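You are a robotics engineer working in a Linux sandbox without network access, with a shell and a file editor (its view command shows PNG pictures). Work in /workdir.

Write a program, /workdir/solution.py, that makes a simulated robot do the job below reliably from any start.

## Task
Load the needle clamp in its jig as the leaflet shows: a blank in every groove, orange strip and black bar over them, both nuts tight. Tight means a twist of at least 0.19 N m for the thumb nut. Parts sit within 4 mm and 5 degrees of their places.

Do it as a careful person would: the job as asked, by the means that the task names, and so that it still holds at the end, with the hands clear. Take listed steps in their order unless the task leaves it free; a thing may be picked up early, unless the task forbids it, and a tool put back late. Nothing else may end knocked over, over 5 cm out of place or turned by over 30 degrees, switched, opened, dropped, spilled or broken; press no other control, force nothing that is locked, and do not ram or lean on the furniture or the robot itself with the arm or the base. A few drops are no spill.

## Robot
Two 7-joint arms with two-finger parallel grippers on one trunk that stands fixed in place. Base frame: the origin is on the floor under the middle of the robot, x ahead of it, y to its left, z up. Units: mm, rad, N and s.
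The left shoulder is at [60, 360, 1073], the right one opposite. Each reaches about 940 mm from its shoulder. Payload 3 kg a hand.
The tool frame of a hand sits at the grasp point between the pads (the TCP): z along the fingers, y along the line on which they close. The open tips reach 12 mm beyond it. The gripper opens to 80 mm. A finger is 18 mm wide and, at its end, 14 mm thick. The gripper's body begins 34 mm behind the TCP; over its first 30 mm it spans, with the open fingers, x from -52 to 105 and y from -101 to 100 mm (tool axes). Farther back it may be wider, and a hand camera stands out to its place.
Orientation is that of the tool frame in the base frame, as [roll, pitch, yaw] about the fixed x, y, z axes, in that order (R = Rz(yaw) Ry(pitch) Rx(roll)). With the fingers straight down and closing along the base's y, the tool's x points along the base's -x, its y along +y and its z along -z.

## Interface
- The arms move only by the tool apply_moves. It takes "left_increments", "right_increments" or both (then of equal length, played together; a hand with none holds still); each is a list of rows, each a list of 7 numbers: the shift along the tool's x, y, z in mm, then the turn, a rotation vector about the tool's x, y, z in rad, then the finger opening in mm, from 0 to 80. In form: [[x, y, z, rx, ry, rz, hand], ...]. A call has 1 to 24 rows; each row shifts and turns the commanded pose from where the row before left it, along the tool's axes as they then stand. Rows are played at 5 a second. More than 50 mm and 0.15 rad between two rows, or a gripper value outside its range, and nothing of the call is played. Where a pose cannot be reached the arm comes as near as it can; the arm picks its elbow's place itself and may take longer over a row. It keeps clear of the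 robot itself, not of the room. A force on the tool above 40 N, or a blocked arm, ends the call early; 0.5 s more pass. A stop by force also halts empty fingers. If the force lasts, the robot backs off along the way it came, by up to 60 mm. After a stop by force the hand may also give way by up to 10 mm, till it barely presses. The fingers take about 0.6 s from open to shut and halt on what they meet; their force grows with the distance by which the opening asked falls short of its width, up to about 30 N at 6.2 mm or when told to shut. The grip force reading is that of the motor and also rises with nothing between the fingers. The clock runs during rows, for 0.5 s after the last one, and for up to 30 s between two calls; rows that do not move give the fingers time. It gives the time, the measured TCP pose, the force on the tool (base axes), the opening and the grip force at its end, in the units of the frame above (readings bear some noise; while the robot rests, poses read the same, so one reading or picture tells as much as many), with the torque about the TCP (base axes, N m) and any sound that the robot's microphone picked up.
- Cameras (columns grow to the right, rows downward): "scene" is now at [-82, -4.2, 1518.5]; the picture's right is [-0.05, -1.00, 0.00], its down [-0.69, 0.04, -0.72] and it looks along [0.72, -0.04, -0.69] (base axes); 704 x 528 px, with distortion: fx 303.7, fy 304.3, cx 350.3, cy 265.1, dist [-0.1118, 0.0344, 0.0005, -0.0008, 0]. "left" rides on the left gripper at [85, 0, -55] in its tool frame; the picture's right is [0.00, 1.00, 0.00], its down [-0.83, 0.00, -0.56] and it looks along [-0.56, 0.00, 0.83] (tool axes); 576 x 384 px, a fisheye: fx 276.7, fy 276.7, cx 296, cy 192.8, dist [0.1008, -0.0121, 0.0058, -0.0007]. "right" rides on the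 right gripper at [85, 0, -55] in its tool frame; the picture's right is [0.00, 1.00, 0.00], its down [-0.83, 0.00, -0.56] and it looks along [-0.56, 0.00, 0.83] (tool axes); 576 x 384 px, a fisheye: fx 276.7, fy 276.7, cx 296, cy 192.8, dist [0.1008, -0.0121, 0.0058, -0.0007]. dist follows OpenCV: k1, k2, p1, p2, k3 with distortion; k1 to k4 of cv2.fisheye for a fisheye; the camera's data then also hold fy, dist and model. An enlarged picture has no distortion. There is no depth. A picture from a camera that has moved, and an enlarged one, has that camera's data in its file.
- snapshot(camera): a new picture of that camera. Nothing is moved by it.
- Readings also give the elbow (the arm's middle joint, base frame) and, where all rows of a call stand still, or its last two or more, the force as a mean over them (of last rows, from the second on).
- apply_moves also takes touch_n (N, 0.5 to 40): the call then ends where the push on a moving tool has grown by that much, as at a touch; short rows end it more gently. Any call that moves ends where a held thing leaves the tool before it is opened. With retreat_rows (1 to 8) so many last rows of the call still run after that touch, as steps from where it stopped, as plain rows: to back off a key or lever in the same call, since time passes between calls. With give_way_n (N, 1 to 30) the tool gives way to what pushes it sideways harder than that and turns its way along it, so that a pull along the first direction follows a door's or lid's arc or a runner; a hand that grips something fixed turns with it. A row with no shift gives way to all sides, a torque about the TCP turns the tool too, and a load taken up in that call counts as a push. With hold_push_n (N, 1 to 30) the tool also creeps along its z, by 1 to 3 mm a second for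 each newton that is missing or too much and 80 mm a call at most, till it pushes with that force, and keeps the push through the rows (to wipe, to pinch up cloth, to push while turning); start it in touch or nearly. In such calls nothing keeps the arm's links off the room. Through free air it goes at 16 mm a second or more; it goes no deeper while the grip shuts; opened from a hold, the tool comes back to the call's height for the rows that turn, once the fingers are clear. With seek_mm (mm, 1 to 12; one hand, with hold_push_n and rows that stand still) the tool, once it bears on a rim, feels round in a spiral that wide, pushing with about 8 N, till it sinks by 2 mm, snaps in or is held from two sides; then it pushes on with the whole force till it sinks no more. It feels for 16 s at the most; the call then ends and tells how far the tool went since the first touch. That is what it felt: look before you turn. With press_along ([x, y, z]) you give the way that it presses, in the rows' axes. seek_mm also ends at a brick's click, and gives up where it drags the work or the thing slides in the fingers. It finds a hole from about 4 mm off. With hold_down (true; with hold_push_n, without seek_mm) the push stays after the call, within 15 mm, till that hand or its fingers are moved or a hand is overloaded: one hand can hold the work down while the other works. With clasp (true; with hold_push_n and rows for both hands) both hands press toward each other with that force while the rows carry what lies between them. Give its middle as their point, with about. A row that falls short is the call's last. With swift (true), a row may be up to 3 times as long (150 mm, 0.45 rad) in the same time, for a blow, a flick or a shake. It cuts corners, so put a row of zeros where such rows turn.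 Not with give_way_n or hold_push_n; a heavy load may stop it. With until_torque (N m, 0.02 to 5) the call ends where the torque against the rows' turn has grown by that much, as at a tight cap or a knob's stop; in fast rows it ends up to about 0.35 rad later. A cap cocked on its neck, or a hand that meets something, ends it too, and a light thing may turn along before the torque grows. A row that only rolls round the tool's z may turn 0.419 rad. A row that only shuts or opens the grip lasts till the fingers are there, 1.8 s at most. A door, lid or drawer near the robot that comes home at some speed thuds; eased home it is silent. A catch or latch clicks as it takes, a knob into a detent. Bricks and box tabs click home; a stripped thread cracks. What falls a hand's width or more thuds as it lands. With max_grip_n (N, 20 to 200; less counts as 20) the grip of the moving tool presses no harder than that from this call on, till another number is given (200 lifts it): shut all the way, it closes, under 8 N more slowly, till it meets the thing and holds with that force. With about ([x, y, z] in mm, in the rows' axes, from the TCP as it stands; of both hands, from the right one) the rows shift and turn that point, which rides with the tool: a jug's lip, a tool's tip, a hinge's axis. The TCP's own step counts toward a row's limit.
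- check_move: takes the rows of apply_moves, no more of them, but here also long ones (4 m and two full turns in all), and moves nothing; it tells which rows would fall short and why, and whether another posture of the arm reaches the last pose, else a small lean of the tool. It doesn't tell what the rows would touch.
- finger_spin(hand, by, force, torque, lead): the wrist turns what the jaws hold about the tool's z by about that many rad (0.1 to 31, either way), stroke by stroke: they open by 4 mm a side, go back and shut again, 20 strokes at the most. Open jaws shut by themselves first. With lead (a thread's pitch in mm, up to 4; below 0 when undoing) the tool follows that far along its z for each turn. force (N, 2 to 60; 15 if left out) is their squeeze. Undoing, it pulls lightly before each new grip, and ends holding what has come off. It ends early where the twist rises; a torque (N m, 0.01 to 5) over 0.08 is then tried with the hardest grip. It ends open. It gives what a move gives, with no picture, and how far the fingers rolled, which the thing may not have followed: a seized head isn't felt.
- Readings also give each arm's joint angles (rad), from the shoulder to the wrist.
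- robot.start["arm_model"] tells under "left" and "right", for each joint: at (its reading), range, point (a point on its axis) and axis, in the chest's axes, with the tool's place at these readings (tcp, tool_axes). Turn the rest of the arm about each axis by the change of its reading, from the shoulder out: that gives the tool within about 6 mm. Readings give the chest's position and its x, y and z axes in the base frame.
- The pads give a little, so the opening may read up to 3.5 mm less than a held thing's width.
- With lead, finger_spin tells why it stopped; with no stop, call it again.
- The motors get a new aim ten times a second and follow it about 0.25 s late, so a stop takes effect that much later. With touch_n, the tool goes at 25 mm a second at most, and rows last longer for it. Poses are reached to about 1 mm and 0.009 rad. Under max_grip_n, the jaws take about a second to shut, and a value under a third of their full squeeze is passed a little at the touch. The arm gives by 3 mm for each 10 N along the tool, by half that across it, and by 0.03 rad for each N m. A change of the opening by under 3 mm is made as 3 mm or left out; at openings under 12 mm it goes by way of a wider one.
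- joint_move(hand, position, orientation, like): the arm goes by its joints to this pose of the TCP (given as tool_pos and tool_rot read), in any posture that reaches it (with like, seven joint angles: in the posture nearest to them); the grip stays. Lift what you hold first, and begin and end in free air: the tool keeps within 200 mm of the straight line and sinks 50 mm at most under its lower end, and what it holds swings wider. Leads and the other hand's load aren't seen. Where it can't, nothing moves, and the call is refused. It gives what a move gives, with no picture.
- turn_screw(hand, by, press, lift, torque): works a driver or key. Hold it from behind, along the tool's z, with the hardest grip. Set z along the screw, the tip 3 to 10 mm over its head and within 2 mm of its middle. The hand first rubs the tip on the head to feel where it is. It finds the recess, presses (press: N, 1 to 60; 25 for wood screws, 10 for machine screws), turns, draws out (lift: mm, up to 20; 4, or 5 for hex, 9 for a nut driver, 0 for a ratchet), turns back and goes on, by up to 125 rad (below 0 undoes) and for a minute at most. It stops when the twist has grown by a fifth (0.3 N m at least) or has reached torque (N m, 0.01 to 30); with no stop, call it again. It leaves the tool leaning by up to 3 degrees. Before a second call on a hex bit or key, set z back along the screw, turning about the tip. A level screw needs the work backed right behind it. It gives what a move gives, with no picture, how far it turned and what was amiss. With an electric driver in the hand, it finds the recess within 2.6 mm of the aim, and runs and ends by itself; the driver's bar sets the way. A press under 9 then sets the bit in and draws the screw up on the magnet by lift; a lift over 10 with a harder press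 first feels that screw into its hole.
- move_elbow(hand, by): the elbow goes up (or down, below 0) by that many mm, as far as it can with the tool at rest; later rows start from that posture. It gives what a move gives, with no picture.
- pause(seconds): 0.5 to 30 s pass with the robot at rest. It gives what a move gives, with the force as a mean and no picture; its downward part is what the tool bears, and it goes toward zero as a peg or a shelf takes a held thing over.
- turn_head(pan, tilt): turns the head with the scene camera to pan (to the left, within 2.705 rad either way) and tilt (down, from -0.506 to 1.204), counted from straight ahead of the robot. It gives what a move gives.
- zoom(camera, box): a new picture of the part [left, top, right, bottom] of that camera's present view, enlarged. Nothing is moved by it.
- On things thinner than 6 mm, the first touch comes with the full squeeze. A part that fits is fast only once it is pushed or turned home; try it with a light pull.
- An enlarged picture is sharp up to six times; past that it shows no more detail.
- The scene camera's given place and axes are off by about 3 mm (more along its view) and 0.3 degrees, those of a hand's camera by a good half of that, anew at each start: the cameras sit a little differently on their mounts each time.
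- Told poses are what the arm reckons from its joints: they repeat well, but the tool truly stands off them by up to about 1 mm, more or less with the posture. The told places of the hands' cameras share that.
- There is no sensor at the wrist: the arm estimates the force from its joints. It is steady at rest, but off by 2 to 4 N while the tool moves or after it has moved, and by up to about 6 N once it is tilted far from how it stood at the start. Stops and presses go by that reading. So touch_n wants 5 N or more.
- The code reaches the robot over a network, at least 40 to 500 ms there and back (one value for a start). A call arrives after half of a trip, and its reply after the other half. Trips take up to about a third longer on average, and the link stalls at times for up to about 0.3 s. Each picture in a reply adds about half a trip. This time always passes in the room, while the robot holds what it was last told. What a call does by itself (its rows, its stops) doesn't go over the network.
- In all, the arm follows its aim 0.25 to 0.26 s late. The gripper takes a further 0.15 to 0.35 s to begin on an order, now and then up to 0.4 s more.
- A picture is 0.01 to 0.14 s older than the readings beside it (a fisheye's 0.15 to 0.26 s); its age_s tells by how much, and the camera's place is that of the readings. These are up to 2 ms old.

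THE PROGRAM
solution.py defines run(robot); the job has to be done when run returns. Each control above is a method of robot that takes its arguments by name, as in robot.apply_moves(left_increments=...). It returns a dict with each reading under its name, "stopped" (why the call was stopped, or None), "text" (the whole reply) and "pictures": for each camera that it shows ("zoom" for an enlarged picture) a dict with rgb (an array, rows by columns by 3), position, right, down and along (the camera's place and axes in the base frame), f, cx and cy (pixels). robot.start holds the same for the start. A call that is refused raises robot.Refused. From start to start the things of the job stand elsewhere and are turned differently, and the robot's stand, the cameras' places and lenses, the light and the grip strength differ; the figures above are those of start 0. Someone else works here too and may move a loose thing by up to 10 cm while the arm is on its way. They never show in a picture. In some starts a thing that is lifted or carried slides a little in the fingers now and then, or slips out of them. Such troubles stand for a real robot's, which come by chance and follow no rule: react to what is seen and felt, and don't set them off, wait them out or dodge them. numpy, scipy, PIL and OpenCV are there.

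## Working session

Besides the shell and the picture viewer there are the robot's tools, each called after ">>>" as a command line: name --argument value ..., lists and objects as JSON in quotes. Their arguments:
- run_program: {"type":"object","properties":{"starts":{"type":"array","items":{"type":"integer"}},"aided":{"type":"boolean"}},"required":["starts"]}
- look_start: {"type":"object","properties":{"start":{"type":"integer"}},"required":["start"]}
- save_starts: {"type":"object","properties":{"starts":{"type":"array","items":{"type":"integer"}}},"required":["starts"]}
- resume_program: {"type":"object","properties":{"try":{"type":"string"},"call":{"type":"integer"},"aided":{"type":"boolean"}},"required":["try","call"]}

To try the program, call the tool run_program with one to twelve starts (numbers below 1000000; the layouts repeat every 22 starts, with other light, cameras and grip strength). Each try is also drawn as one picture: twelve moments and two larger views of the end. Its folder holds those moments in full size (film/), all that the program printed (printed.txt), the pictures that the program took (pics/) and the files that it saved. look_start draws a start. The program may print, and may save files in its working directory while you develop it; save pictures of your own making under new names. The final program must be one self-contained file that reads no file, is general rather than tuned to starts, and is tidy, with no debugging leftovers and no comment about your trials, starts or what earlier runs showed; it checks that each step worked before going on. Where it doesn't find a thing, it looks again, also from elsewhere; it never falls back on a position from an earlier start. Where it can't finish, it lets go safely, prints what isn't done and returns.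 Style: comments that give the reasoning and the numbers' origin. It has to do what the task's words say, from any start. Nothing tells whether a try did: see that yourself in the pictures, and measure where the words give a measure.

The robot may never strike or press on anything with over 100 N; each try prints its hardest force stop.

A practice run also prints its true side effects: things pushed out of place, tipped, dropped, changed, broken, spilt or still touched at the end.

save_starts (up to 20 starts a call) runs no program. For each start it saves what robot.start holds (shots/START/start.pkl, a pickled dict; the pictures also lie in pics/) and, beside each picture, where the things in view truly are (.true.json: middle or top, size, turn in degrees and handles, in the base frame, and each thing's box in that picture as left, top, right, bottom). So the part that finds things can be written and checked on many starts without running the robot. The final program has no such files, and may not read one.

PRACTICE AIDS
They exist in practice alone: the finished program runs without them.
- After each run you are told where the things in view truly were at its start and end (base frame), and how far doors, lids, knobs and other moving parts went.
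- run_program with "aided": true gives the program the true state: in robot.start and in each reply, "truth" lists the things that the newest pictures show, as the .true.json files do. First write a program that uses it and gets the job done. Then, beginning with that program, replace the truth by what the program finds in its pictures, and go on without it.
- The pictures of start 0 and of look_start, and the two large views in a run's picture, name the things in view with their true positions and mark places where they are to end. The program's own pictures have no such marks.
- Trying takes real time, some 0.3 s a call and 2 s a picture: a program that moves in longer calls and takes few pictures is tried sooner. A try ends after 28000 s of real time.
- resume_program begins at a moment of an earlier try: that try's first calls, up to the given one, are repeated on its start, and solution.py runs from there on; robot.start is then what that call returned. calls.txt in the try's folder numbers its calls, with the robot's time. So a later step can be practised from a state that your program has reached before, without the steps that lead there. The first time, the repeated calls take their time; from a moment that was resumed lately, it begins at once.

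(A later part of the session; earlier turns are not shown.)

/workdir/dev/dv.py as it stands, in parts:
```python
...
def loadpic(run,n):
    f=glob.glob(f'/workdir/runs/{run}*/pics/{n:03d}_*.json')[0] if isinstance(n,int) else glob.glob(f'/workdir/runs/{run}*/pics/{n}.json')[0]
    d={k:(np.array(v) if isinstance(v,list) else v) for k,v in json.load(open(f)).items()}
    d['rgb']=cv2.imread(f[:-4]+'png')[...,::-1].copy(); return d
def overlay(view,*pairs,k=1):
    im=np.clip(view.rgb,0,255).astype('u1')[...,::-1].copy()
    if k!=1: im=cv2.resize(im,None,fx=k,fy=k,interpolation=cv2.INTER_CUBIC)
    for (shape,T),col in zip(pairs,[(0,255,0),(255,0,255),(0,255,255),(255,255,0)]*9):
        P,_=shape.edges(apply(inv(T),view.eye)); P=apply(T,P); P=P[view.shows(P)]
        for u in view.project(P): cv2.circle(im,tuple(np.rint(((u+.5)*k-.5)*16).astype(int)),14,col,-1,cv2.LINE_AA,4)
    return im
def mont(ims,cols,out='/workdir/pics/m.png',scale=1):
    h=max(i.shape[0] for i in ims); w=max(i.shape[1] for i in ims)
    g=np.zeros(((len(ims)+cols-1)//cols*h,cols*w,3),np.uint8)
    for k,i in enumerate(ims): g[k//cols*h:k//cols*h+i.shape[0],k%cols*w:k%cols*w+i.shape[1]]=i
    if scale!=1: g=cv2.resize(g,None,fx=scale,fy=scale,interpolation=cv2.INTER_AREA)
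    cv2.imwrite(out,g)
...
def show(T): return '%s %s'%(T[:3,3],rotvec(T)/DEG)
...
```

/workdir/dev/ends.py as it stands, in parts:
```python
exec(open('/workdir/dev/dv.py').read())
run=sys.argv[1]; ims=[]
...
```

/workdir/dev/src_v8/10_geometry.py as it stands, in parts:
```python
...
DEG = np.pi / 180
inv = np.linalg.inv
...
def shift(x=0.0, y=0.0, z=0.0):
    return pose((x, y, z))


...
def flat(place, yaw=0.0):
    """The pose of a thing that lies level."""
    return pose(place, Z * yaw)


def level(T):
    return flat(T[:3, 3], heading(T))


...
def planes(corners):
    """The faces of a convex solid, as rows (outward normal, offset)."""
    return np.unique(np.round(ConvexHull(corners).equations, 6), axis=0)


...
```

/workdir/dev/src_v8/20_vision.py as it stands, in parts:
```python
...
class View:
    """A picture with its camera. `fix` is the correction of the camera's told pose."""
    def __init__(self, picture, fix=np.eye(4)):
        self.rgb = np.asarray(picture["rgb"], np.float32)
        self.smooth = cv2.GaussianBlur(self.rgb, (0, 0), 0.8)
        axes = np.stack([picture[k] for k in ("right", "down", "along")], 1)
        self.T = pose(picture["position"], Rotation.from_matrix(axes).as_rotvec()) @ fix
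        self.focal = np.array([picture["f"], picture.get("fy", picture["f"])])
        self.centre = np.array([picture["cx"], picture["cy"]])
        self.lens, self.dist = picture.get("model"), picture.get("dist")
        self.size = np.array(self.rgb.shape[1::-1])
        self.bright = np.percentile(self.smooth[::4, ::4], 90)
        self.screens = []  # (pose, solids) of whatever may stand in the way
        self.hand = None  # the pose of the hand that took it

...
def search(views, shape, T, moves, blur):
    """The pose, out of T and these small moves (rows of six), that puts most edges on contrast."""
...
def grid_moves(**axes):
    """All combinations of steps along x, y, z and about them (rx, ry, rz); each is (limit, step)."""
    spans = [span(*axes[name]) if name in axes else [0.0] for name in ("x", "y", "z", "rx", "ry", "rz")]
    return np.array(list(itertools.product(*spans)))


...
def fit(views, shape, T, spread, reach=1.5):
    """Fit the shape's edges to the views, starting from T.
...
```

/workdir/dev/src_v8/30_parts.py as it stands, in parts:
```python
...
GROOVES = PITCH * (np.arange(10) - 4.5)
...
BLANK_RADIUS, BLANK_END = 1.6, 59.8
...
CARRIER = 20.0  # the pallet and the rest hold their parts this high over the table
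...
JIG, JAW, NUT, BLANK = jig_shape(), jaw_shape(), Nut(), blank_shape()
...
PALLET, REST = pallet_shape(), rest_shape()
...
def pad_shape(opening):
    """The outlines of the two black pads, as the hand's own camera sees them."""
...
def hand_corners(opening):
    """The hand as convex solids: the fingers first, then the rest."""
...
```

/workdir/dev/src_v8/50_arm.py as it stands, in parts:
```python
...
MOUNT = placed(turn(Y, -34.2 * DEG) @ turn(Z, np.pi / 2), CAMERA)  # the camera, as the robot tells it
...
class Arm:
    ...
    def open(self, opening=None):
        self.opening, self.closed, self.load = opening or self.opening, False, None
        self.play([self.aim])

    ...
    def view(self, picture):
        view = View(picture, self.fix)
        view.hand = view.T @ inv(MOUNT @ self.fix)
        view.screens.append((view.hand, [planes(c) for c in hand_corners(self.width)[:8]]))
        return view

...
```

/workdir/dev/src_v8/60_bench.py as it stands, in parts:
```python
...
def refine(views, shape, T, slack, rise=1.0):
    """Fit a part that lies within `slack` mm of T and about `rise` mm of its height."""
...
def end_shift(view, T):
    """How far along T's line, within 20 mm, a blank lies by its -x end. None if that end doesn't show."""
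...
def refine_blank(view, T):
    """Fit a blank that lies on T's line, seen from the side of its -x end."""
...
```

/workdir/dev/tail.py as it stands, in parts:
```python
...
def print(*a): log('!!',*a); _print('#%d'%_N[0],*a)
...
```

View /workdir/pics/m.png

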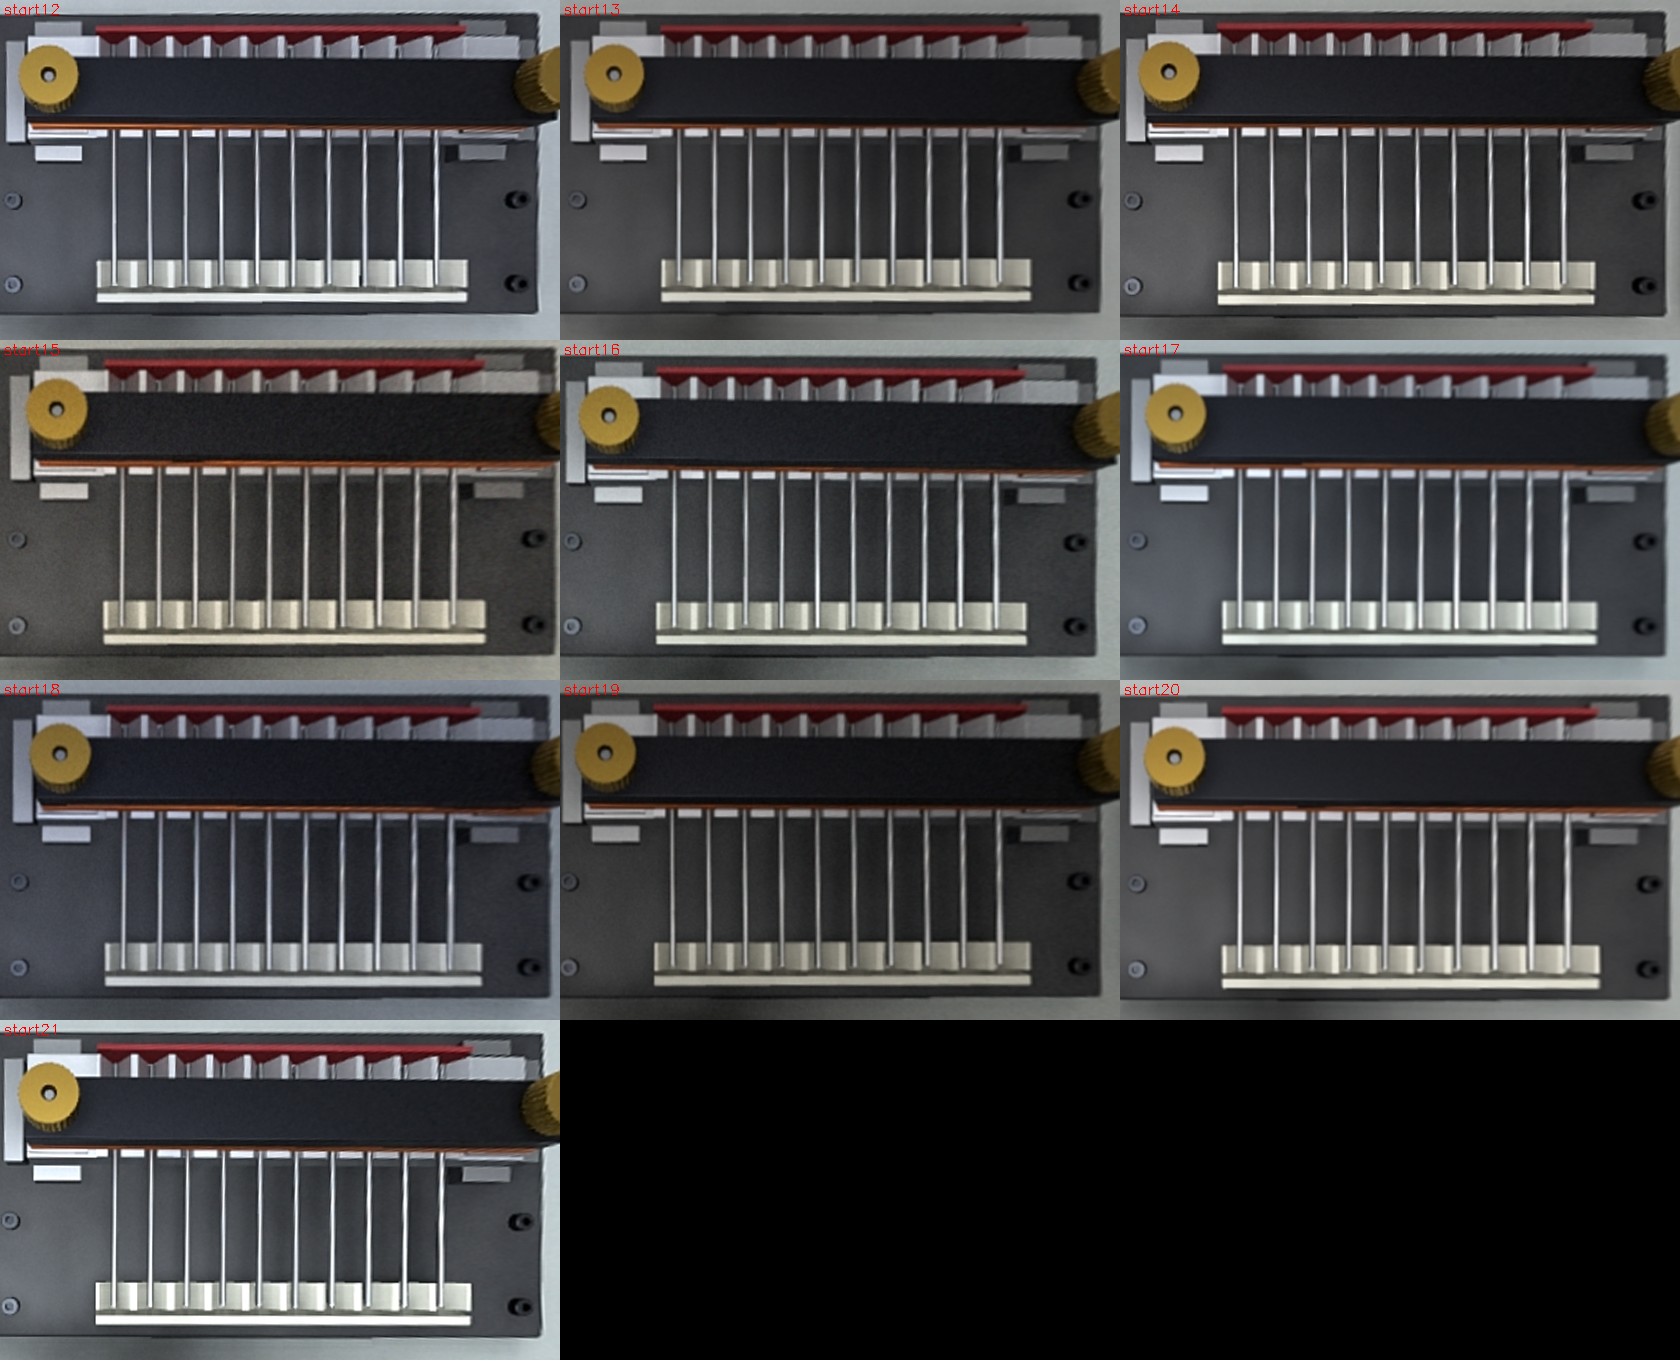

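```bash
cd /workdir && ls runs/044_start20/pics | grep png | tr '\n' ' '; echo; grep -v apply_moves runs/044_start20/calls.txt | awk '{printf "%s:%s:%s ", $1,$2,$4}' | cut -c1-3000; cat dev/lg.sh; cat dev/tail.py
```

```text
000_left.png 000_right.png 000_scene.png 003_left.png 004_right.png 005_zoom.png 007_zoom.png 012_right.png 016_left.png 017_zoom.png 018_zoom.png 020_right.png 021_zoom.png 022_zoom.png 024_zoom.png 025_zoom.png 027_zoom.png 028_zoom.png 030_zoom.png 031_zoom.png 033_zoom.png 034_zoom.png 035_zoom.png 036_zoom.png 037_zoom.png 039_zoom.png 040_zoom.png 041_zoom.png 042_zoom.png 044_zoom.png 045_zoom.png 047_zoom.png 051_zoom.png 065_zoom.png 067_zoom.png 080_zoom.png 084_right.png 091_right.png 094_right.png 103_right.png 110_left.png 117_left.png 122_left.png 125_left.png 132_left.png 137_left.png 139_left.png 146_left.png 152_left.png 154_left.png 161_left.png 166_left.png 169_left.png 175_left.png 181_left.png 183_left.png 190_left.png 195_left.png 197_left.png 201_left.png 203_left.png 205_left.png 206_zoom.png 207_zoom.png 208_zoom.png 210_left.png 212_left.png 214_left.png 217_left.png 224_left.png 229_left.png 232_left.png 235_left.png 237_left.png 239_left.png 240_zoom.png 241_zoom.png 243_zoom.png 244_left.png 246_left.png 248_left.png 252_left.png 258_left.png 263_left.png 265_left.png 272_left.png 277_left.png 279_left.png 286_left.png 291_left.png 294_left.png 296_left.png 302_right.png 308_right.png 310_right.png 318_right.png 322_right.png 329_right.png 331_right.png 338_right.png 342_zoom.png 348_right.png 350_right.png 356_right.png 361_right.png 366_right.png 369_zoom.png 375_left.png 377_left.png 381_left.png 383_left.png 390_left.png 396_left.png 402_left.png 404_left.png 459_right.png 512_right.png 514_right.png 
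3:2.6:snapshot 4:2.8:snapshot 5:11.5:zoom 6:11.7:zoom 10:22.0:snapshot 13:28.9:snapshot 14:30.6:zoom 15:32.9:zoom 16:33.7:snapshot 17:37.6:zoom 18:43.7:zoom 19:47.2:zoom 20:49.3:zoom 21:52.9:zoom 22:54.9:zoom 23:58.6:zoom 24:60.6:zoom 25:63.0:zoom 26:63.5:zoom 27:64.3:zoom 28:65.0:zoom 29:65.8:zoom 30:66.3:zoom 31:68.3:zoom 32:70.5:zoom 33:72.6:zoom 34:76.4:zoom 35:78.6:zoom 36:82.4:zoom 39:93.0:zoom 49:111.3:zoom 51:115.8:zoom 61:133.6:zoom 64:144.0:snapshot 70:157.2:snapshot 72:159.2:snapshot 80:178.2:snapshot 83:193.8:joint_move 85:196.8:snapshot 91:209.5:snapshot 96:216.4:snapshot 98:221.0:snapshot 104:233.3:snapshot 109:240.2:snapshot 111:244.8:snapshot 117:256.7:snapshot 122:263.4:snapshot 124:268.0:snapshot 130:279.7:snapshot 135:286.3:snapshot 137:290.5:snapshot 143:302.3:snapshot 148:309.5:snapshot 150:313.6:snapshot 156:325.0:snapshot 161:332.0:snapshot 163:336.1:snapshot 166:346.1:snapshot 168:348.6:snapshot 170:352.3:snapshot 171:354.2:zoom 172:361.1:zoom 173:368.3:zoom 174:373.6:snapshot 176:375.7:snapshot 178:377.2:snapshot 181:387.4:snapshot 187:398.3:snapshot 192:405.0:snapshot 194:409.2:snapshot 197:419.1:snapshot 199:421.6:snapshot 201:425.2:snapshot 202:426.9:zoom 203:433.3:zoom 204:439.9:zoom 205:444.6:snapshot 207:446.7:snapshot 209:448.2:snapshot 212:458.0:snapshot 218:469.4:snapshot 223:476.3:snapshot 225:480.5:snapshot 231:492.1:snapshot 236:498.9:snapshot 238:502.8:snapshot 244:514.2:snapshot 249:520.9:snapshot 252:529.9:snapshot 254:532.4:snapshot 259:547.4:snapshot 265:559.9:snapshot 267:561.7:snapshot 274:581.0:snapshot 278:594.7:snapshot 284:606.7:snapshot 286:608.5:snapshot 293:627.7:snapshot 296:637.1:zoom 302:647.9:snapshot 304:649.9:snapshot 307:707.5:finger_spin 309:709.0:snapshot 311:777.1:finger_spin 313:778.6:snapshot 315:840.6:finger_spin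 317:842.9:snapshot 320:851.2:zoom 326:862.2:snapshot 328:864.3:snapshot 332:871.4:snapshot 334:873.5:snapshot 337:921.7:finger_spin 340:930.0:snapshot 342:990.3:finger_spin 345:998.9:snapshot 347:1056.2:finger_spin 350:1063.5:snapshot 352:1065.6:snapshot 404:1120.4:joint_move 406:1124.0:snapshot 458:1180.2:snapshot 460:1183.1:snapshot 
#!/bin/bash
# lg.sh run from to : the log between two calls, without the bulk of the fits
awk -v a=$2 -v b=$3 '/^#[0-9]+ /{n=substr($1,2)+0} n>=a && n<=b' /workdir/runs/$1/log.txt | grep -v "${4:-fit NUT\|fit BLANK\|TRUTH\|gleams\|TEXT}" | sed 's/ q \[.*//; s/stopped in row/stop/; s/apply_ //' | cut -c1-${5:-150}
import pickle as _pk, base64 as _b64, time as _time, sys as _sys
np.set_printoptions(precision=2,suppress=True,linewidth=200)
_LOG=open('log.txt','w'); _print=print
def log(*a,**k): _print(*a,file=_LOG,flush=True,**k)
def print(*a): log('!!',*a); _print('#%d'%_N[0],*a)
note=print
_STATE=None; _N=[0]; _FITS=[]; _PICS=[]; _T0=_time.time()
def _show(T): return '%s %s'%(T[:3,3],rotvec(T)/DEG)
def _name(shape):
    for k,v in globals().items():
        if isinstance(v,Shape) and v.points is shape.points and k.isupper(): return k
    return 'shape'
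class _Spy:
    def __init__(s,r): s._r=r; s.start=r.start; s.Refused=r.Refused
    def __getattr__(s,n):
        f=getattr(s._r,n)
        def g(**k):
            r=f(**k); _N[0]+=1
            for p in r.get('pictures',{}).values(): p['n']=_N[0]; _PICS.append(_N[0])
            if n not in('zoom','snapshot','check_move','pause'):
                h=k.get('hand') or ('left' if 'left_increments' in k else 'right')
                o={a:b for a,b in k.items() if not a.endswith('increments') and a!='hand'}
                log('#%d t%.0f %s %s rows%d %s -> %s w%.1f g%.0f F%s %s'%(_N[0],r['t'],n[:6],h[0],len(k.get(h+'_increments',[])),o or '',np.array(r[h+'_tool_pos']),r[h+'_grip_width'],r[h+'_gripper_force'],np.array(r[h+'_contact_force']),(r['stopped'] or '')[:230]),'q',np.round(r[h+'_joint angles'],1))
                extra=[l for l in r['text'].split('\n') if not l.startswith(('t:','left_','right_','chest','head'))]
                if n not in('apply_moves','pause') or 'reach' in r['text'] or 'sound' in r['text'] or 'hold_push_n' in k or 'until_torque' in k: log('    TEXT',' | '.join(extra)[:700],'torque',r[h+'_ft_torque'])
                if r['stopped'] and 'changed by as much' not in r['stopped'] and 'twist at' not in r['stopped']: note(h,r['stopped'][:150])
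                if 'reach' in r['text']: note('reach')
                if 'sound' in r['text']: note([l for l in r['text'].split('\n') if 'sound' in l])
            if 'truth' in r: _TRUTH[0]=r['truth']
            return r
        return g
_TRUTH=[None]
def _truth():
    t=_TRUTH[0]
    if t: log('   TRUTH','; '.join('%s %s y%s t%s'%(x['name'][-6:],x['centre'],x['yaw'],x['tilt']) for x in (t['things'] if isinstance(t,dict) else t)))
_vinit=View.__init__
def _vi(s,picture,fix=np.eye(4)):
    _vinit(s,picture,fix); s.n=picture.get('n',0); s.fix=fix
View.__init__=_vi
_fit=fit
def fit(views,shape,T,spread,reach=1.5):
    T1,q=_fit(views,shape,T,spread,reach)
    if not _QUIET[0]:
        _,g,_,e=map(np.concatenate,zip(*[nearest_edges(v,shape,T1,0.3) for v in views]))
        log('   fit',_name(shape),[v.n for v in views],_show(T1),'q%.2f'%q,'moved',(inv(T)@T1)[:3,3],' '.join('%d:%.2f'%((e==s).sum(),(abs(g[e==s])<1).mean()) for s in(-1,0,1) if (e==s).any()))
    _FITS.append(([(v.n,v.fix) for v in views],_name(shape),T1,q))
    return T1,q
_QUIET=[False]
def _save(job,tag):
    st={k:v for k,v in job.__dict__.items() if k not in('robot','left','right','arms')}
    for a in (job.left,job.right):
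        d={k:v for k,v in a.__dict__.items() if k not in('robot','reply')}
        d['lens']=dict(d['lens'],rgb=np.zeros((384,576,3),np.uint8)[:1,:1]); st['_'+a.side]=d
    st['_n']=_N[0]
    _pk.dump(st,open('state_%03d_%s.pkl'%(_N[0],tag),'wb')); log('== checkpoint',tag,'call',_N[0],'real %.0f s'%(_time.time()-_T0))
def _load(robot):
    st=_pk.loads(_b64.b64decode(_STATE)); job=Job.__new__(Job); _N[0]=st.pop('_n')
    for side in('left','right'):
        a=Arm.__new__(Arm); a.__dict__.update(st.pop('_'+side)); a.robot=robot; a.reply=robot.start
        a.lens['rgb']=np.zeros((384,576,3),np.uint8); setattr(job,side,a)
    job.__dict__.update(st); job.robot=robot
    if 'left_tool_pos' not in robot.start:
        job.left.reply=job.right.reply=robot.pause(seconds=0.5)
    return job
def _wrap(name):
    f=getattr(Job,name)
    def g(self,*a,**k):
        tag=name+''.join('_'+str(x).replace(' ','') for x in a if isinstance(x,(str,int,np.integer)))
        _save(self,tag); return f(self,*a,**k)
    setattr(Job,name,g)
for _n in ('install','load_blank','fetch_nut','run_down','tighten','cover_blanks'):
    if hasattr(Job,_n): _wrap(_n)
def _tap(owner,name,fmt):
    f=getattr(owner,name) if owner else globals()[name]
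    def g(*a,**k):
        r=f(*a,**k); log('   '+name,fmt(r,*a)); return r
    setattr(owner,name,g) if owner else globals().__setitem__(name,g)
_tap(Job,'see_nut',lambda r,*a:r)
_tap(Job,'see_held',lambda r,s,arm:_show(arm.held))
_tap(Bench,'find_in',lambda r,s,arm,v,name:(name,v.n,r,_show(s.loose[name]) if r else ''))
_tap(Job,'gleams_in',lambda r,s,v,k:'%d %.2f'%(k,gleam(v,s.groove(k),-42,5)))
_tap(Arm,'twists',lambda r,*a:r)
_tap(Job,'wring',lambda r,*a:r)
_run=globals().get('run')
def _main(robot): _run(robot)
def run(robot):
    try: _main(_Spy(robot))
    finally:
        _pk.dump(_FITS,open('fits.pkl','wb')); _pk.dump(_PICS,open('pics.pkl','wb')); log('real %.0f s, cpu %.0f s'%(_time.time()-_T0,_time.process_time()))
```

```bash
cd /workdir && python - <<'E'
exec(open('/workdir/dev/dv.py').read())
ims=[]
for n in ('183_left','197_left','214_left','217_left','232_left','252_left'):
    p=loadpic('044_start20',n); im=p['rgb'][...,::-1].copy(); im=cv2.resize(im[40:384,100:500],None,fx=1.5,fy=1.5,interpolation=cv2.INTER_CUBIC)
    cv2.putText(im,n,(3,14),0,0.5,(0,0,255),1); ims.append(im); print(n,p['position'],p['along'])
mont(ims,3)
E
```

```text
183_left [675.3 209.3 832.5] [ 0.78  0.19 -0.6 ]
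197_left [683.4 200.4 843.1] [ 0.72  0.09 -0.69]
214_left [690.7 283.4 946.1] [-0. -0. -1.]
217_left [688.6 195.  833.7] [ 0.77  0.21 -0.6 ]
232_left [694.9 187.1 844.5] [ 0.72  0.09 -0.69]
252_left [699.5 181.8 833.5] [ 0.77  0.2  -0.6 ]
```

View /workdir/pics/m.png

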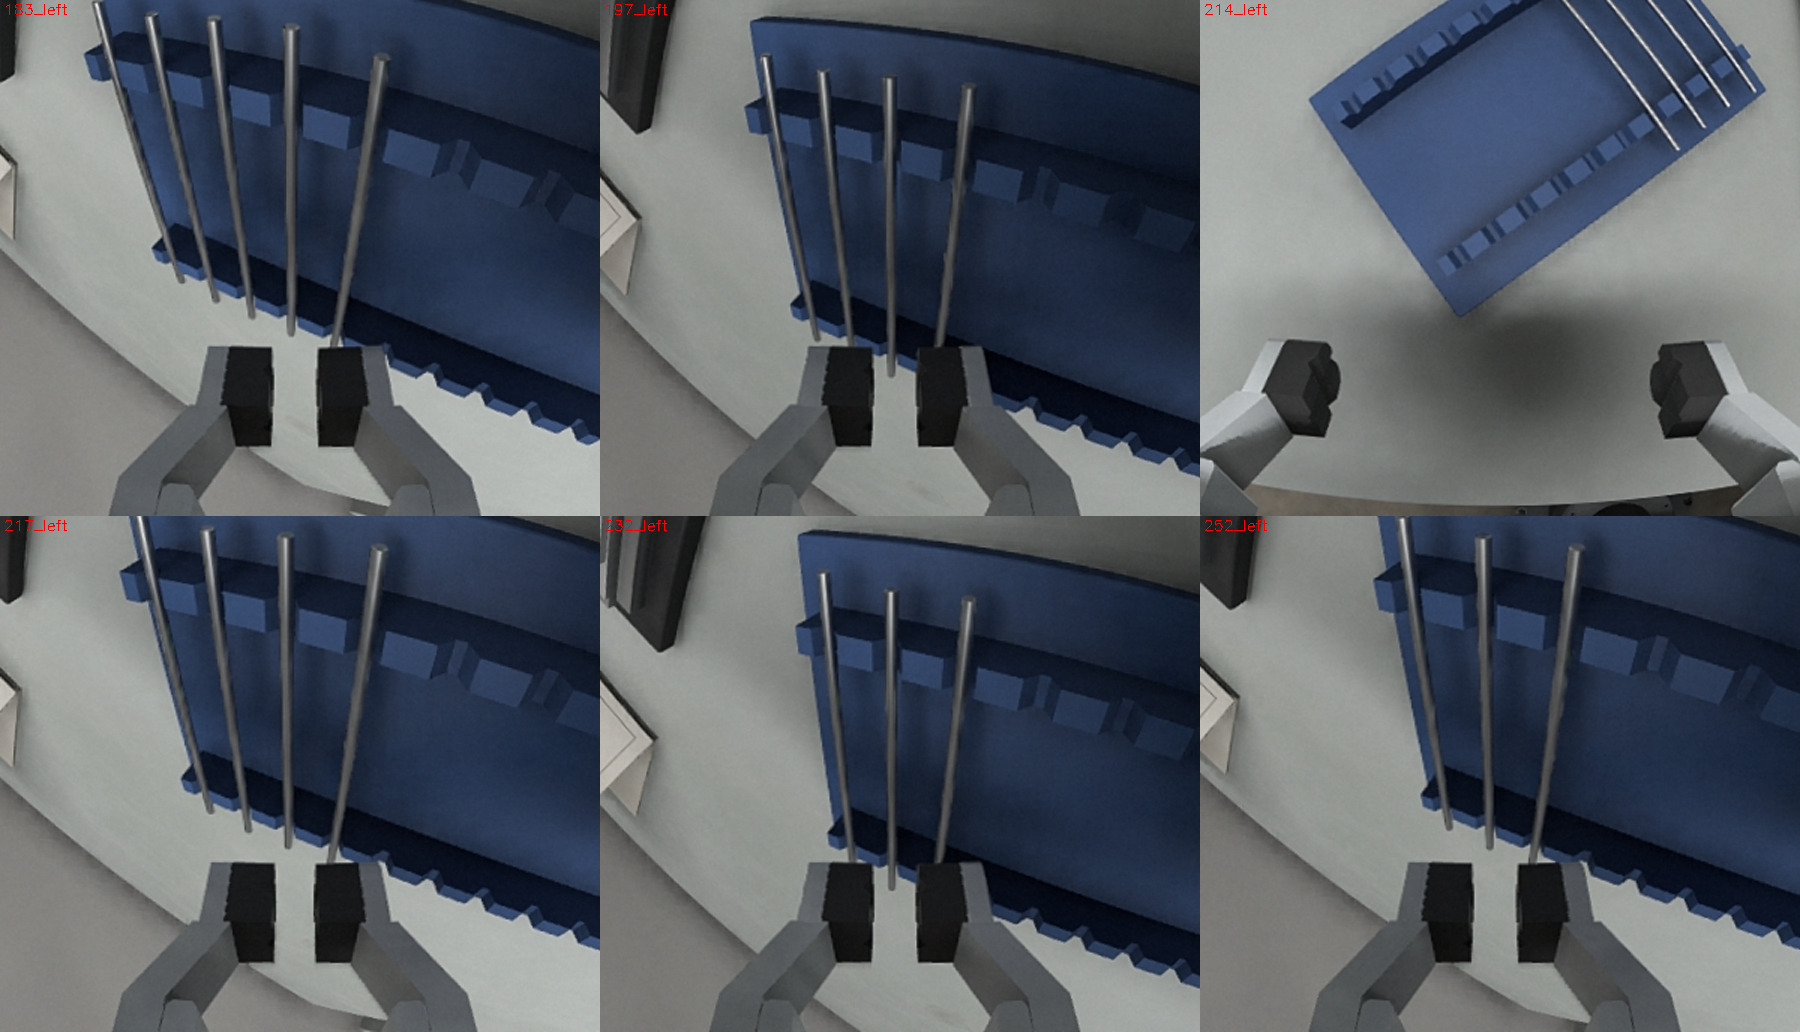

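```bash
cd /workdir && cat src/20_vision.py && cat dev/off.py
```

```text
# ---------------------------------------------------------------------------
# Pictures, and fitting a part's edges to them.
# ---------------------------------------------------------------------------

class View:
    """A picture with its camera. `fix` is the correction of the camera's told pose."""

    def __init__(self, picture, fix=np.eye(4)):
        self.rgb = np.asarray(picture["rgb"], np.float32)
        self.smooth = cv2.GaussianBlur(self.rgb, (0, 0), 0.8)
        axes = np.stack([picture[k] for k in ("right", "down", "along")], 1)
        self.T = pose(picture["position"], Rotation.from_matrix(axes).as_rotvec()) @ fix
        self.focal = np.array([picture["f"], picture.get("fy", picture["f"])])
        self.centre = np.array([picture["cx"], picture["cy"]])
        self.lens, self.dist = picture.get("model"), picture.get("dist")
        self.size = np.array(self.rgb.shape[1::-1])
        self.bright = np.percentile(self.smooth[::4, ::4], 90)
        self.screens = []  # (pose, solids) of whatever may stand in the way
        self.hand = None  # the pose of the hand that took it

    @property
    def eye(self):
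        return self.T[:3, 3]

    def project(self, points):
        c = (np.asarray(points, float) - self.eye) @ self.T[:3, :3]
        k = self.dist
        if self.lens == "fisheye":
            a = np.arctan2(norm(c[..., :2], axis=-1), c[..., 2])[..., None]
            a = np.minimum(a, 1.6)
            xy = unit(c[..., :2]) * a * np.polyval([k[3], k[2], k[1], k[0], 1], a * a)
        else:
            xy = c[..., :2] / np.maximum(c[..., 2:], 1e-3)
            if self.lens:
                r2 = np.minimum((xy ** 2).sum(-1, keepdims=True), 4)
                p = np.array([k[3], k[2]])
                xy = xy * (np.polyval([k[4], k[1], k[0], 1], r2) + 2 * (xy @ p)[..., None]) + p * r2
        return self.centre + self.focal * xy

    def inside(self, pixels, border=3):
        return ((pixels > border) & (pixels < self.size - 1 - border)).all(-1)

    def shows(self, points):
        """Which points are in the picture and not behind a screen."""
        ok = self.inside(self.project(points))
        for T, solids in self.screens:
            back = inv(T)
            ok[ok] = ~hidden(apply(back, self.eye), apply(back, points[ok]), solids, 0.7)
        return ok

    def sample(self, pixels):
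        """The colours at a two-dimensional array of pixels."""
        return cv2.remap(self.smooth, pixels.astype(np.float32), None, cv2.INTER_LINEAR,
                         borderMode=cv2.BORDER_REPLICATE)


def dotted(lines, step):
    """Points every `step` along polylines, with their directions."""
    points, along = [np.zeros((0, 3))], [np.zeros((0, 3))]
    for line in lines:
        line = np.asarray(line, float)
        for a, b in zip(line, line[1:]):
            n = max(1, int(round(norm(b - a) / step)))
            points.append(a + np.outer((np.arange(n) + 0.5) / n, b - a))
            along.append(np.tile(unit(b - a), (n, 1)))
    return np.vstack(points), np.vstack(along)


def ring(x, y, z, radius, n=24):
    # A fitted point is the middle of a chord, so the corners lie a little outside.
    a, radius = np.linspace(0, 2 * np.pi, n + 1), radius / np.cos(np.pi / n)
    return np.stack([x + radius * np.cos(a), y + radius * np.sin(a), np.full(n + 1, z)], 1)


def frame(xs, ys, z):
    return [(xs[i], ys[j], z) for i, j in ((0, 0), (1, 0), (1, 1), (0, 1), (0, 0))]


class Shape:
    """A part: the edges that show in pictures, and convex solids that hide them.

    `rods` (end, end, radius) are cylinders, whose outline depends on the eye.
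    A long part's `ends` begin this far from its middle, along y.
    """

    def __init__(self, lines, solids, rods=(), step=2.0, ends=None):
        self.points, self.along = dotted(lines, step)
        self.rods, self.step, self.ends = rods, step, ends
        self.corners = list(solids)
        self.solids = [planes(s) for s in solids]

    def joined(self, other, T):
        """This shape with the other one fixed to it at T."""
        both = Shape([], self.corners + [apply(T, c) for c in other.corners],
                     list(self.rods) + [(*apply(T, [a, b]), r) for a, b, r in other.rods],
                     self.step, self.ends)
        both.points = np.vstack([self.points, apply(T, other.points)])
        both.along = np.vstack([self.along, other.along @ T[:3, :3].T])
        return both

    def edges(self, eye):
        outline = []
        for a, b, radius in self.rods:
            a, b = np.array(a, float), np.array(b, float)
            axis = unit(b - a)
            to_eye = eye - a - axis * ((eye - a) @ axis)
            near = min(radius / max(norm(to_eye), 1e-6), 1.0)
            for side in (-1, 1):
                off = near * unit(to_eye) + side * np.sqrt(1 - near ** 2) * np.cross(axis, unit(to_eye))
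                outline.append([a + radius * off, b + radius * off])
        points, along = dotted(outline, self.step)
        points, along = np.vstack([self.points, points]), np.vstack([self.along, along])
        seen = self.visible(eye, points)
        return points[seen], along[seen]

    def visible(self, eye, points):
        # The solids are shrunk, so that an edge is not hidden by its own faces.
        return ~hidden(eye, points, self.solids, -0.15)

    def could_be(self, view, points, rate, colour, change):
        """Which changes of colour across the edge points could be this part's edges."""
        return True


def profiles(view, shape, T, reach):
    """The contrast across each visible edge point, out to `reach` mm either side.

    Gives the contrast by pixel of offset, the pixels a mm at each point, how each
    point's offset changes with a small move in the part's own axes, and the points.
    """
    points, along = shape.edges(apply(inv(T), view.eye))
    seen = view.shows(apply(T, points))
    points, along = points[seen], along[seen]
    if not len(points):
        return None
    here = apply(T, points)
    pixels = view.project(here)
    tangent = unit(view.project(apply(T, points + 0.1 * along)) - pixels)
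    normal = tangent[:, ::-1] * (1, -1)
    rate = np.stack([10 * ((view.project(here + 0.1 * axis) - pixels) * normal).sum(1)
                     for axis in T[:3, :3].T], 1)
    scale = norm(rate, axis=1)
    offsets = span(np.clip(reach * scale.max(), 3, 150) + 2, 1)
    grid = pixels[:, None] + offsets[:, None] * normal[:, None]
    colour = sum(view.sample(grid + k * tangent[:, None]) for k in (-3, -1.5, 0, 1.5, 3)) / 5
    # Contrast counts against the local brightness: the black bar on the dark jig matters too.
    change = np.gradient(colour, axis=1)
    contrast = norm(change, axis=2) / np.sqrt(colour.mean(2) + 15)
    contrast *= view.inside(grid, 1) & shape.could_be(view, points, rate, colour, change)
    return contrast, scale, np.hstack([rate, np.cross(points, rate)]), points


FAINT = 0.3  # contrast that grain alone stays under


def search(views, shape, T, moves, blur):
    """The pose, out of T and these small moves (rows of six), that puts most edges on contrast."""
    reach = norm(moves[:, :3], axis=1).max() + norm(moves[:, 3:], axis=1).max() * 125
    score = np.zeros(len(moves))
    for view in views:
        found = profiles(view, shape, T, reach)
        if found is None:
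            continue
        contrast, scale, jacobian, _ = (a[::1 + len(a) // 500] for a in found)
        width = max(blur * np.median(scale), 1.0)
        merit = cv2.dilate(contrast / (contrast + 3 * FAINT), np.ones((1, 2 * int(width) + 1)))
        merit = cv2.GaussianBlur(merit, (2 * int(2 * width) + 1, 1), width)
        last = merit.shape[1] - 1
        for row, slope in zip(merit, jacobian):
            score += row[np.clip(np.rint(moves @ slope + last / 2), 0, last).astype(int)]
    best = moves[np.argmax(score)]
    return T @ pose(best[:3], best[3:])


def grid_moves(**axes):
    """All combinations of steps along x, y, z and about them (rx, ry, rz); each is (limit, step)."""
    spans = [span(*axes[name]) if name in axes else [0.0] for name in ("x", "y", "z", "rx", "ry", "rz")]
    return np.array(list(itertools.product(*spans)))


def nearest_edges(view, shape, T, width):
    """For each edge point: how a move shifts it and how far off its edge shows, both in units of
    `width` mm, how plain that edge is, and which end of the part it tells of (-1, 1, or 0 for none)."""
    found = profiles(view, shape, T, 2 * width)
    if found is None:
        return np.zeros((0, 6)), np.zeros(0), np.zeros(0), np.zeros(0)
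    contrast, scale, jacobian, points = found
    left, mid, right = contrast[:, :-2], contrast[:, 1:-1], contrast[:, 2:]
    offset = np.arange(mid.shape[1]) - mid.shape[1] // 2 \
        + 0.5 * (right - left) / np.maximum(2 * mid - left - right, 1e-6)
    slack = np.maximum(width * scale, 1.2)[:, None]
    merit = np.where((mid > left) & (mid >= right) & (mid > FAINT),
                     mid / (mid + 3 * FAINT) / (1 + (offset / slack) ** 2) ** 2, 0)
    pick = np.arange(len(mid)), merit.argmax(1)
    crosswise = np.abs(jacobian[:, 1]) > 0.3 * scale
    end = np.sign(points[:, 1]) * (np.abs(points[:, 1]) > (shape.ends or np.inf)) * crosswise
    return jacobian / slack, np.where(merit[pick] > 0, (offset / slack)[pick], 9), merit[pick], end


def fit(views, shape, T, spread, reach=1.5):
    """Fit the shape's edges to the views, starting from T.

    `spread` is how far each of the six coordinates is expected to be off (0 holds it).
    Gives the pose and the share of the visible edge points that found their edge.
    """
    spread = np.maximum(spread, 1e-6)
    moved = np.zeros(6)
    for width in (reach, reach, 0.6 * reach, 0.6, 0.4, 0.3, 0.3):
        rows, gaps, merit, end = map(np.concatenate, zip(*[nearest_edges(v, shape, T, width) for v in views]))
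        step = np.linalg.solve((rows.T * merit) @ rows + np.diag(spread ** -2.0),
                               (rows.T * merit) @ gaps - moved / spread ** 2)
        T, moved = T @ pose(step[:3], step[3:]), moved + step
    hits = np.abs(gaps) < 1
    # Long edges and rows of teeth match just as well a tooth further on, so each end that is in
    # view has to match too. The ends are short and rounded, and get a tenth for free.
    shares = [hits[end == side].mean() + 0.1 for side in (-1, 1) if (end == side).sum() >= 15]
    return T, min(shares + [hits.sum() / max(len(hits), 30)])


exec(open('/workdir/dev/dv.py').read())
import time
def offjob(pkl):
    st=pickle.load(open(pkl,'rb')); job=Job.__new__(Job); st.pop('_n')
    for side in('left','right'):
        a=Arm.__new__(Arm); a.__dict__.update(st.pop('_'+side)); a.reply={side+'_grip_width':80.0}; setattr(job,side,a)
    job.__dict__.update(st); return job
```

```bash
cd /workdir && cat > dev/t20.py <<'E'
exec(open('/workdir/dev/dv.py').read())
def calib(run,side):
    p=loadpic(run,'000_'+side); view,pads=View(p),pad_shape(79.9); told=view.T@inv(MOUNT)
    seen=search([view],pads,told,grid_moves(x=(6,.5),y=(5,.5),z=(6,.5)),.3)
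    seen,share=fit([view],pads,seen,[3,3,3,.003,.003,.003],.8)
    return inv(MOUNT)@inv(seen)@view.T
run='044_start20'; fix=calib(run,'left')
def mk(n,w=10):
    v=View(loadpic(run,n),fix); v.hand=v.T@inv(MOUNT@fix); v.screens.append((v.hand,[planes(c) for c in hand_corners(w)[:8]])); return v
pal=flat((761,257,740),36*DEG)
if __name__=='__main__':
  ims=[]
  for n,j in (('110_left',9),('125_left',8),('139_left',7),('154_left',6),('169_left',5),('183_left',4),('197_left',3),('232_left',2),('265_left',1),('279_left',0)):
    v=mk(n); P,q=refine([v],PALLET,pal,8,2.5); P=level(P)
    was=P@shift(y=GROOVES[j],z=CARRIER+BLANK_RADIUS)
    T0=search([v],BLANK,was,grid_moves(x=(0,.5),y=(1,.5)),.3); T0,q0=fit([v],BLANK,T0,[0,.7,.3,0,.003,.01],.8)
    T,s=refine_blank(v,was)
    print(n,show(P),'%.2f'%q,'| first %.2f'%q0,'end',end_shift(v,T0),(inv(was)@T)[:3,3],'%.2f'%s)
    if n[:3] in('183','197','232'): ims.append(overlay(v,(BLANK,T),k=4)[250:1150,900:1400])
  mont(ims,3)
E
python dev/t20.py
```

```text
110_left [760.14 255.92 738.67] [ 0.    0.   35.78] 0.92 | first 0.90 end -1.0 [-1.12  0.09 -0.1 ] 0.94
125_left [759.55 256.8  738.6 ] [ 0.    0.   35.77] 0.84 | first 0.87 end 0.5 [ 0.11  0.23 -0.12] 0.85
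139_left [759.2  257.02 738.57] [ 0.    0.   35.81] 0.80 | first 0.82 end 2.0 [ 1.06 -0.29 -0.15] 0.88
154_left [759.13 257.14 739.05] [ 0.    0.   35.74] 0.80 | first 0.81 end -0.5 [-1.24 -0.19 -0.16] 0.84
169_left [759.41 256.95 738.68] [ 0.    0.   35.81] 0.76 | first 0.79 end -1.0 [-0.02 -0.17 -0.21] 0.79
183_left [759.27 256.84 738.64] [ 0.   0.  35.7] 0.85 | first 0.72 end 2.0 [ 0.98  0.01 -0.16] 0.79
197_left [759.2  256.9  738.51] [ 0.    0.   35.85] 0.86 | first 0.64 end -0.5 [ 0.16 -0.48 -0.09] 0.55
232_left [759.56 256.86 738.89] [ 0.    0.   35.71] 0.91 | first 0.66 end 0.5 [ 1.09 -0.03 -0.17] 0.50
265_left [759.57 256.79 738.77] [ 0.    0.   35.73] 0.92 | first 0.60 end 2.0 [ 2.02 -0.12 -0.12] 0.65
279_left [759.77 256.95 738.37] [ 0.    0.   35.75] 0.88 | first 0.76 end -0.5 [-1.03  0.05 -0.07] 0.80
```

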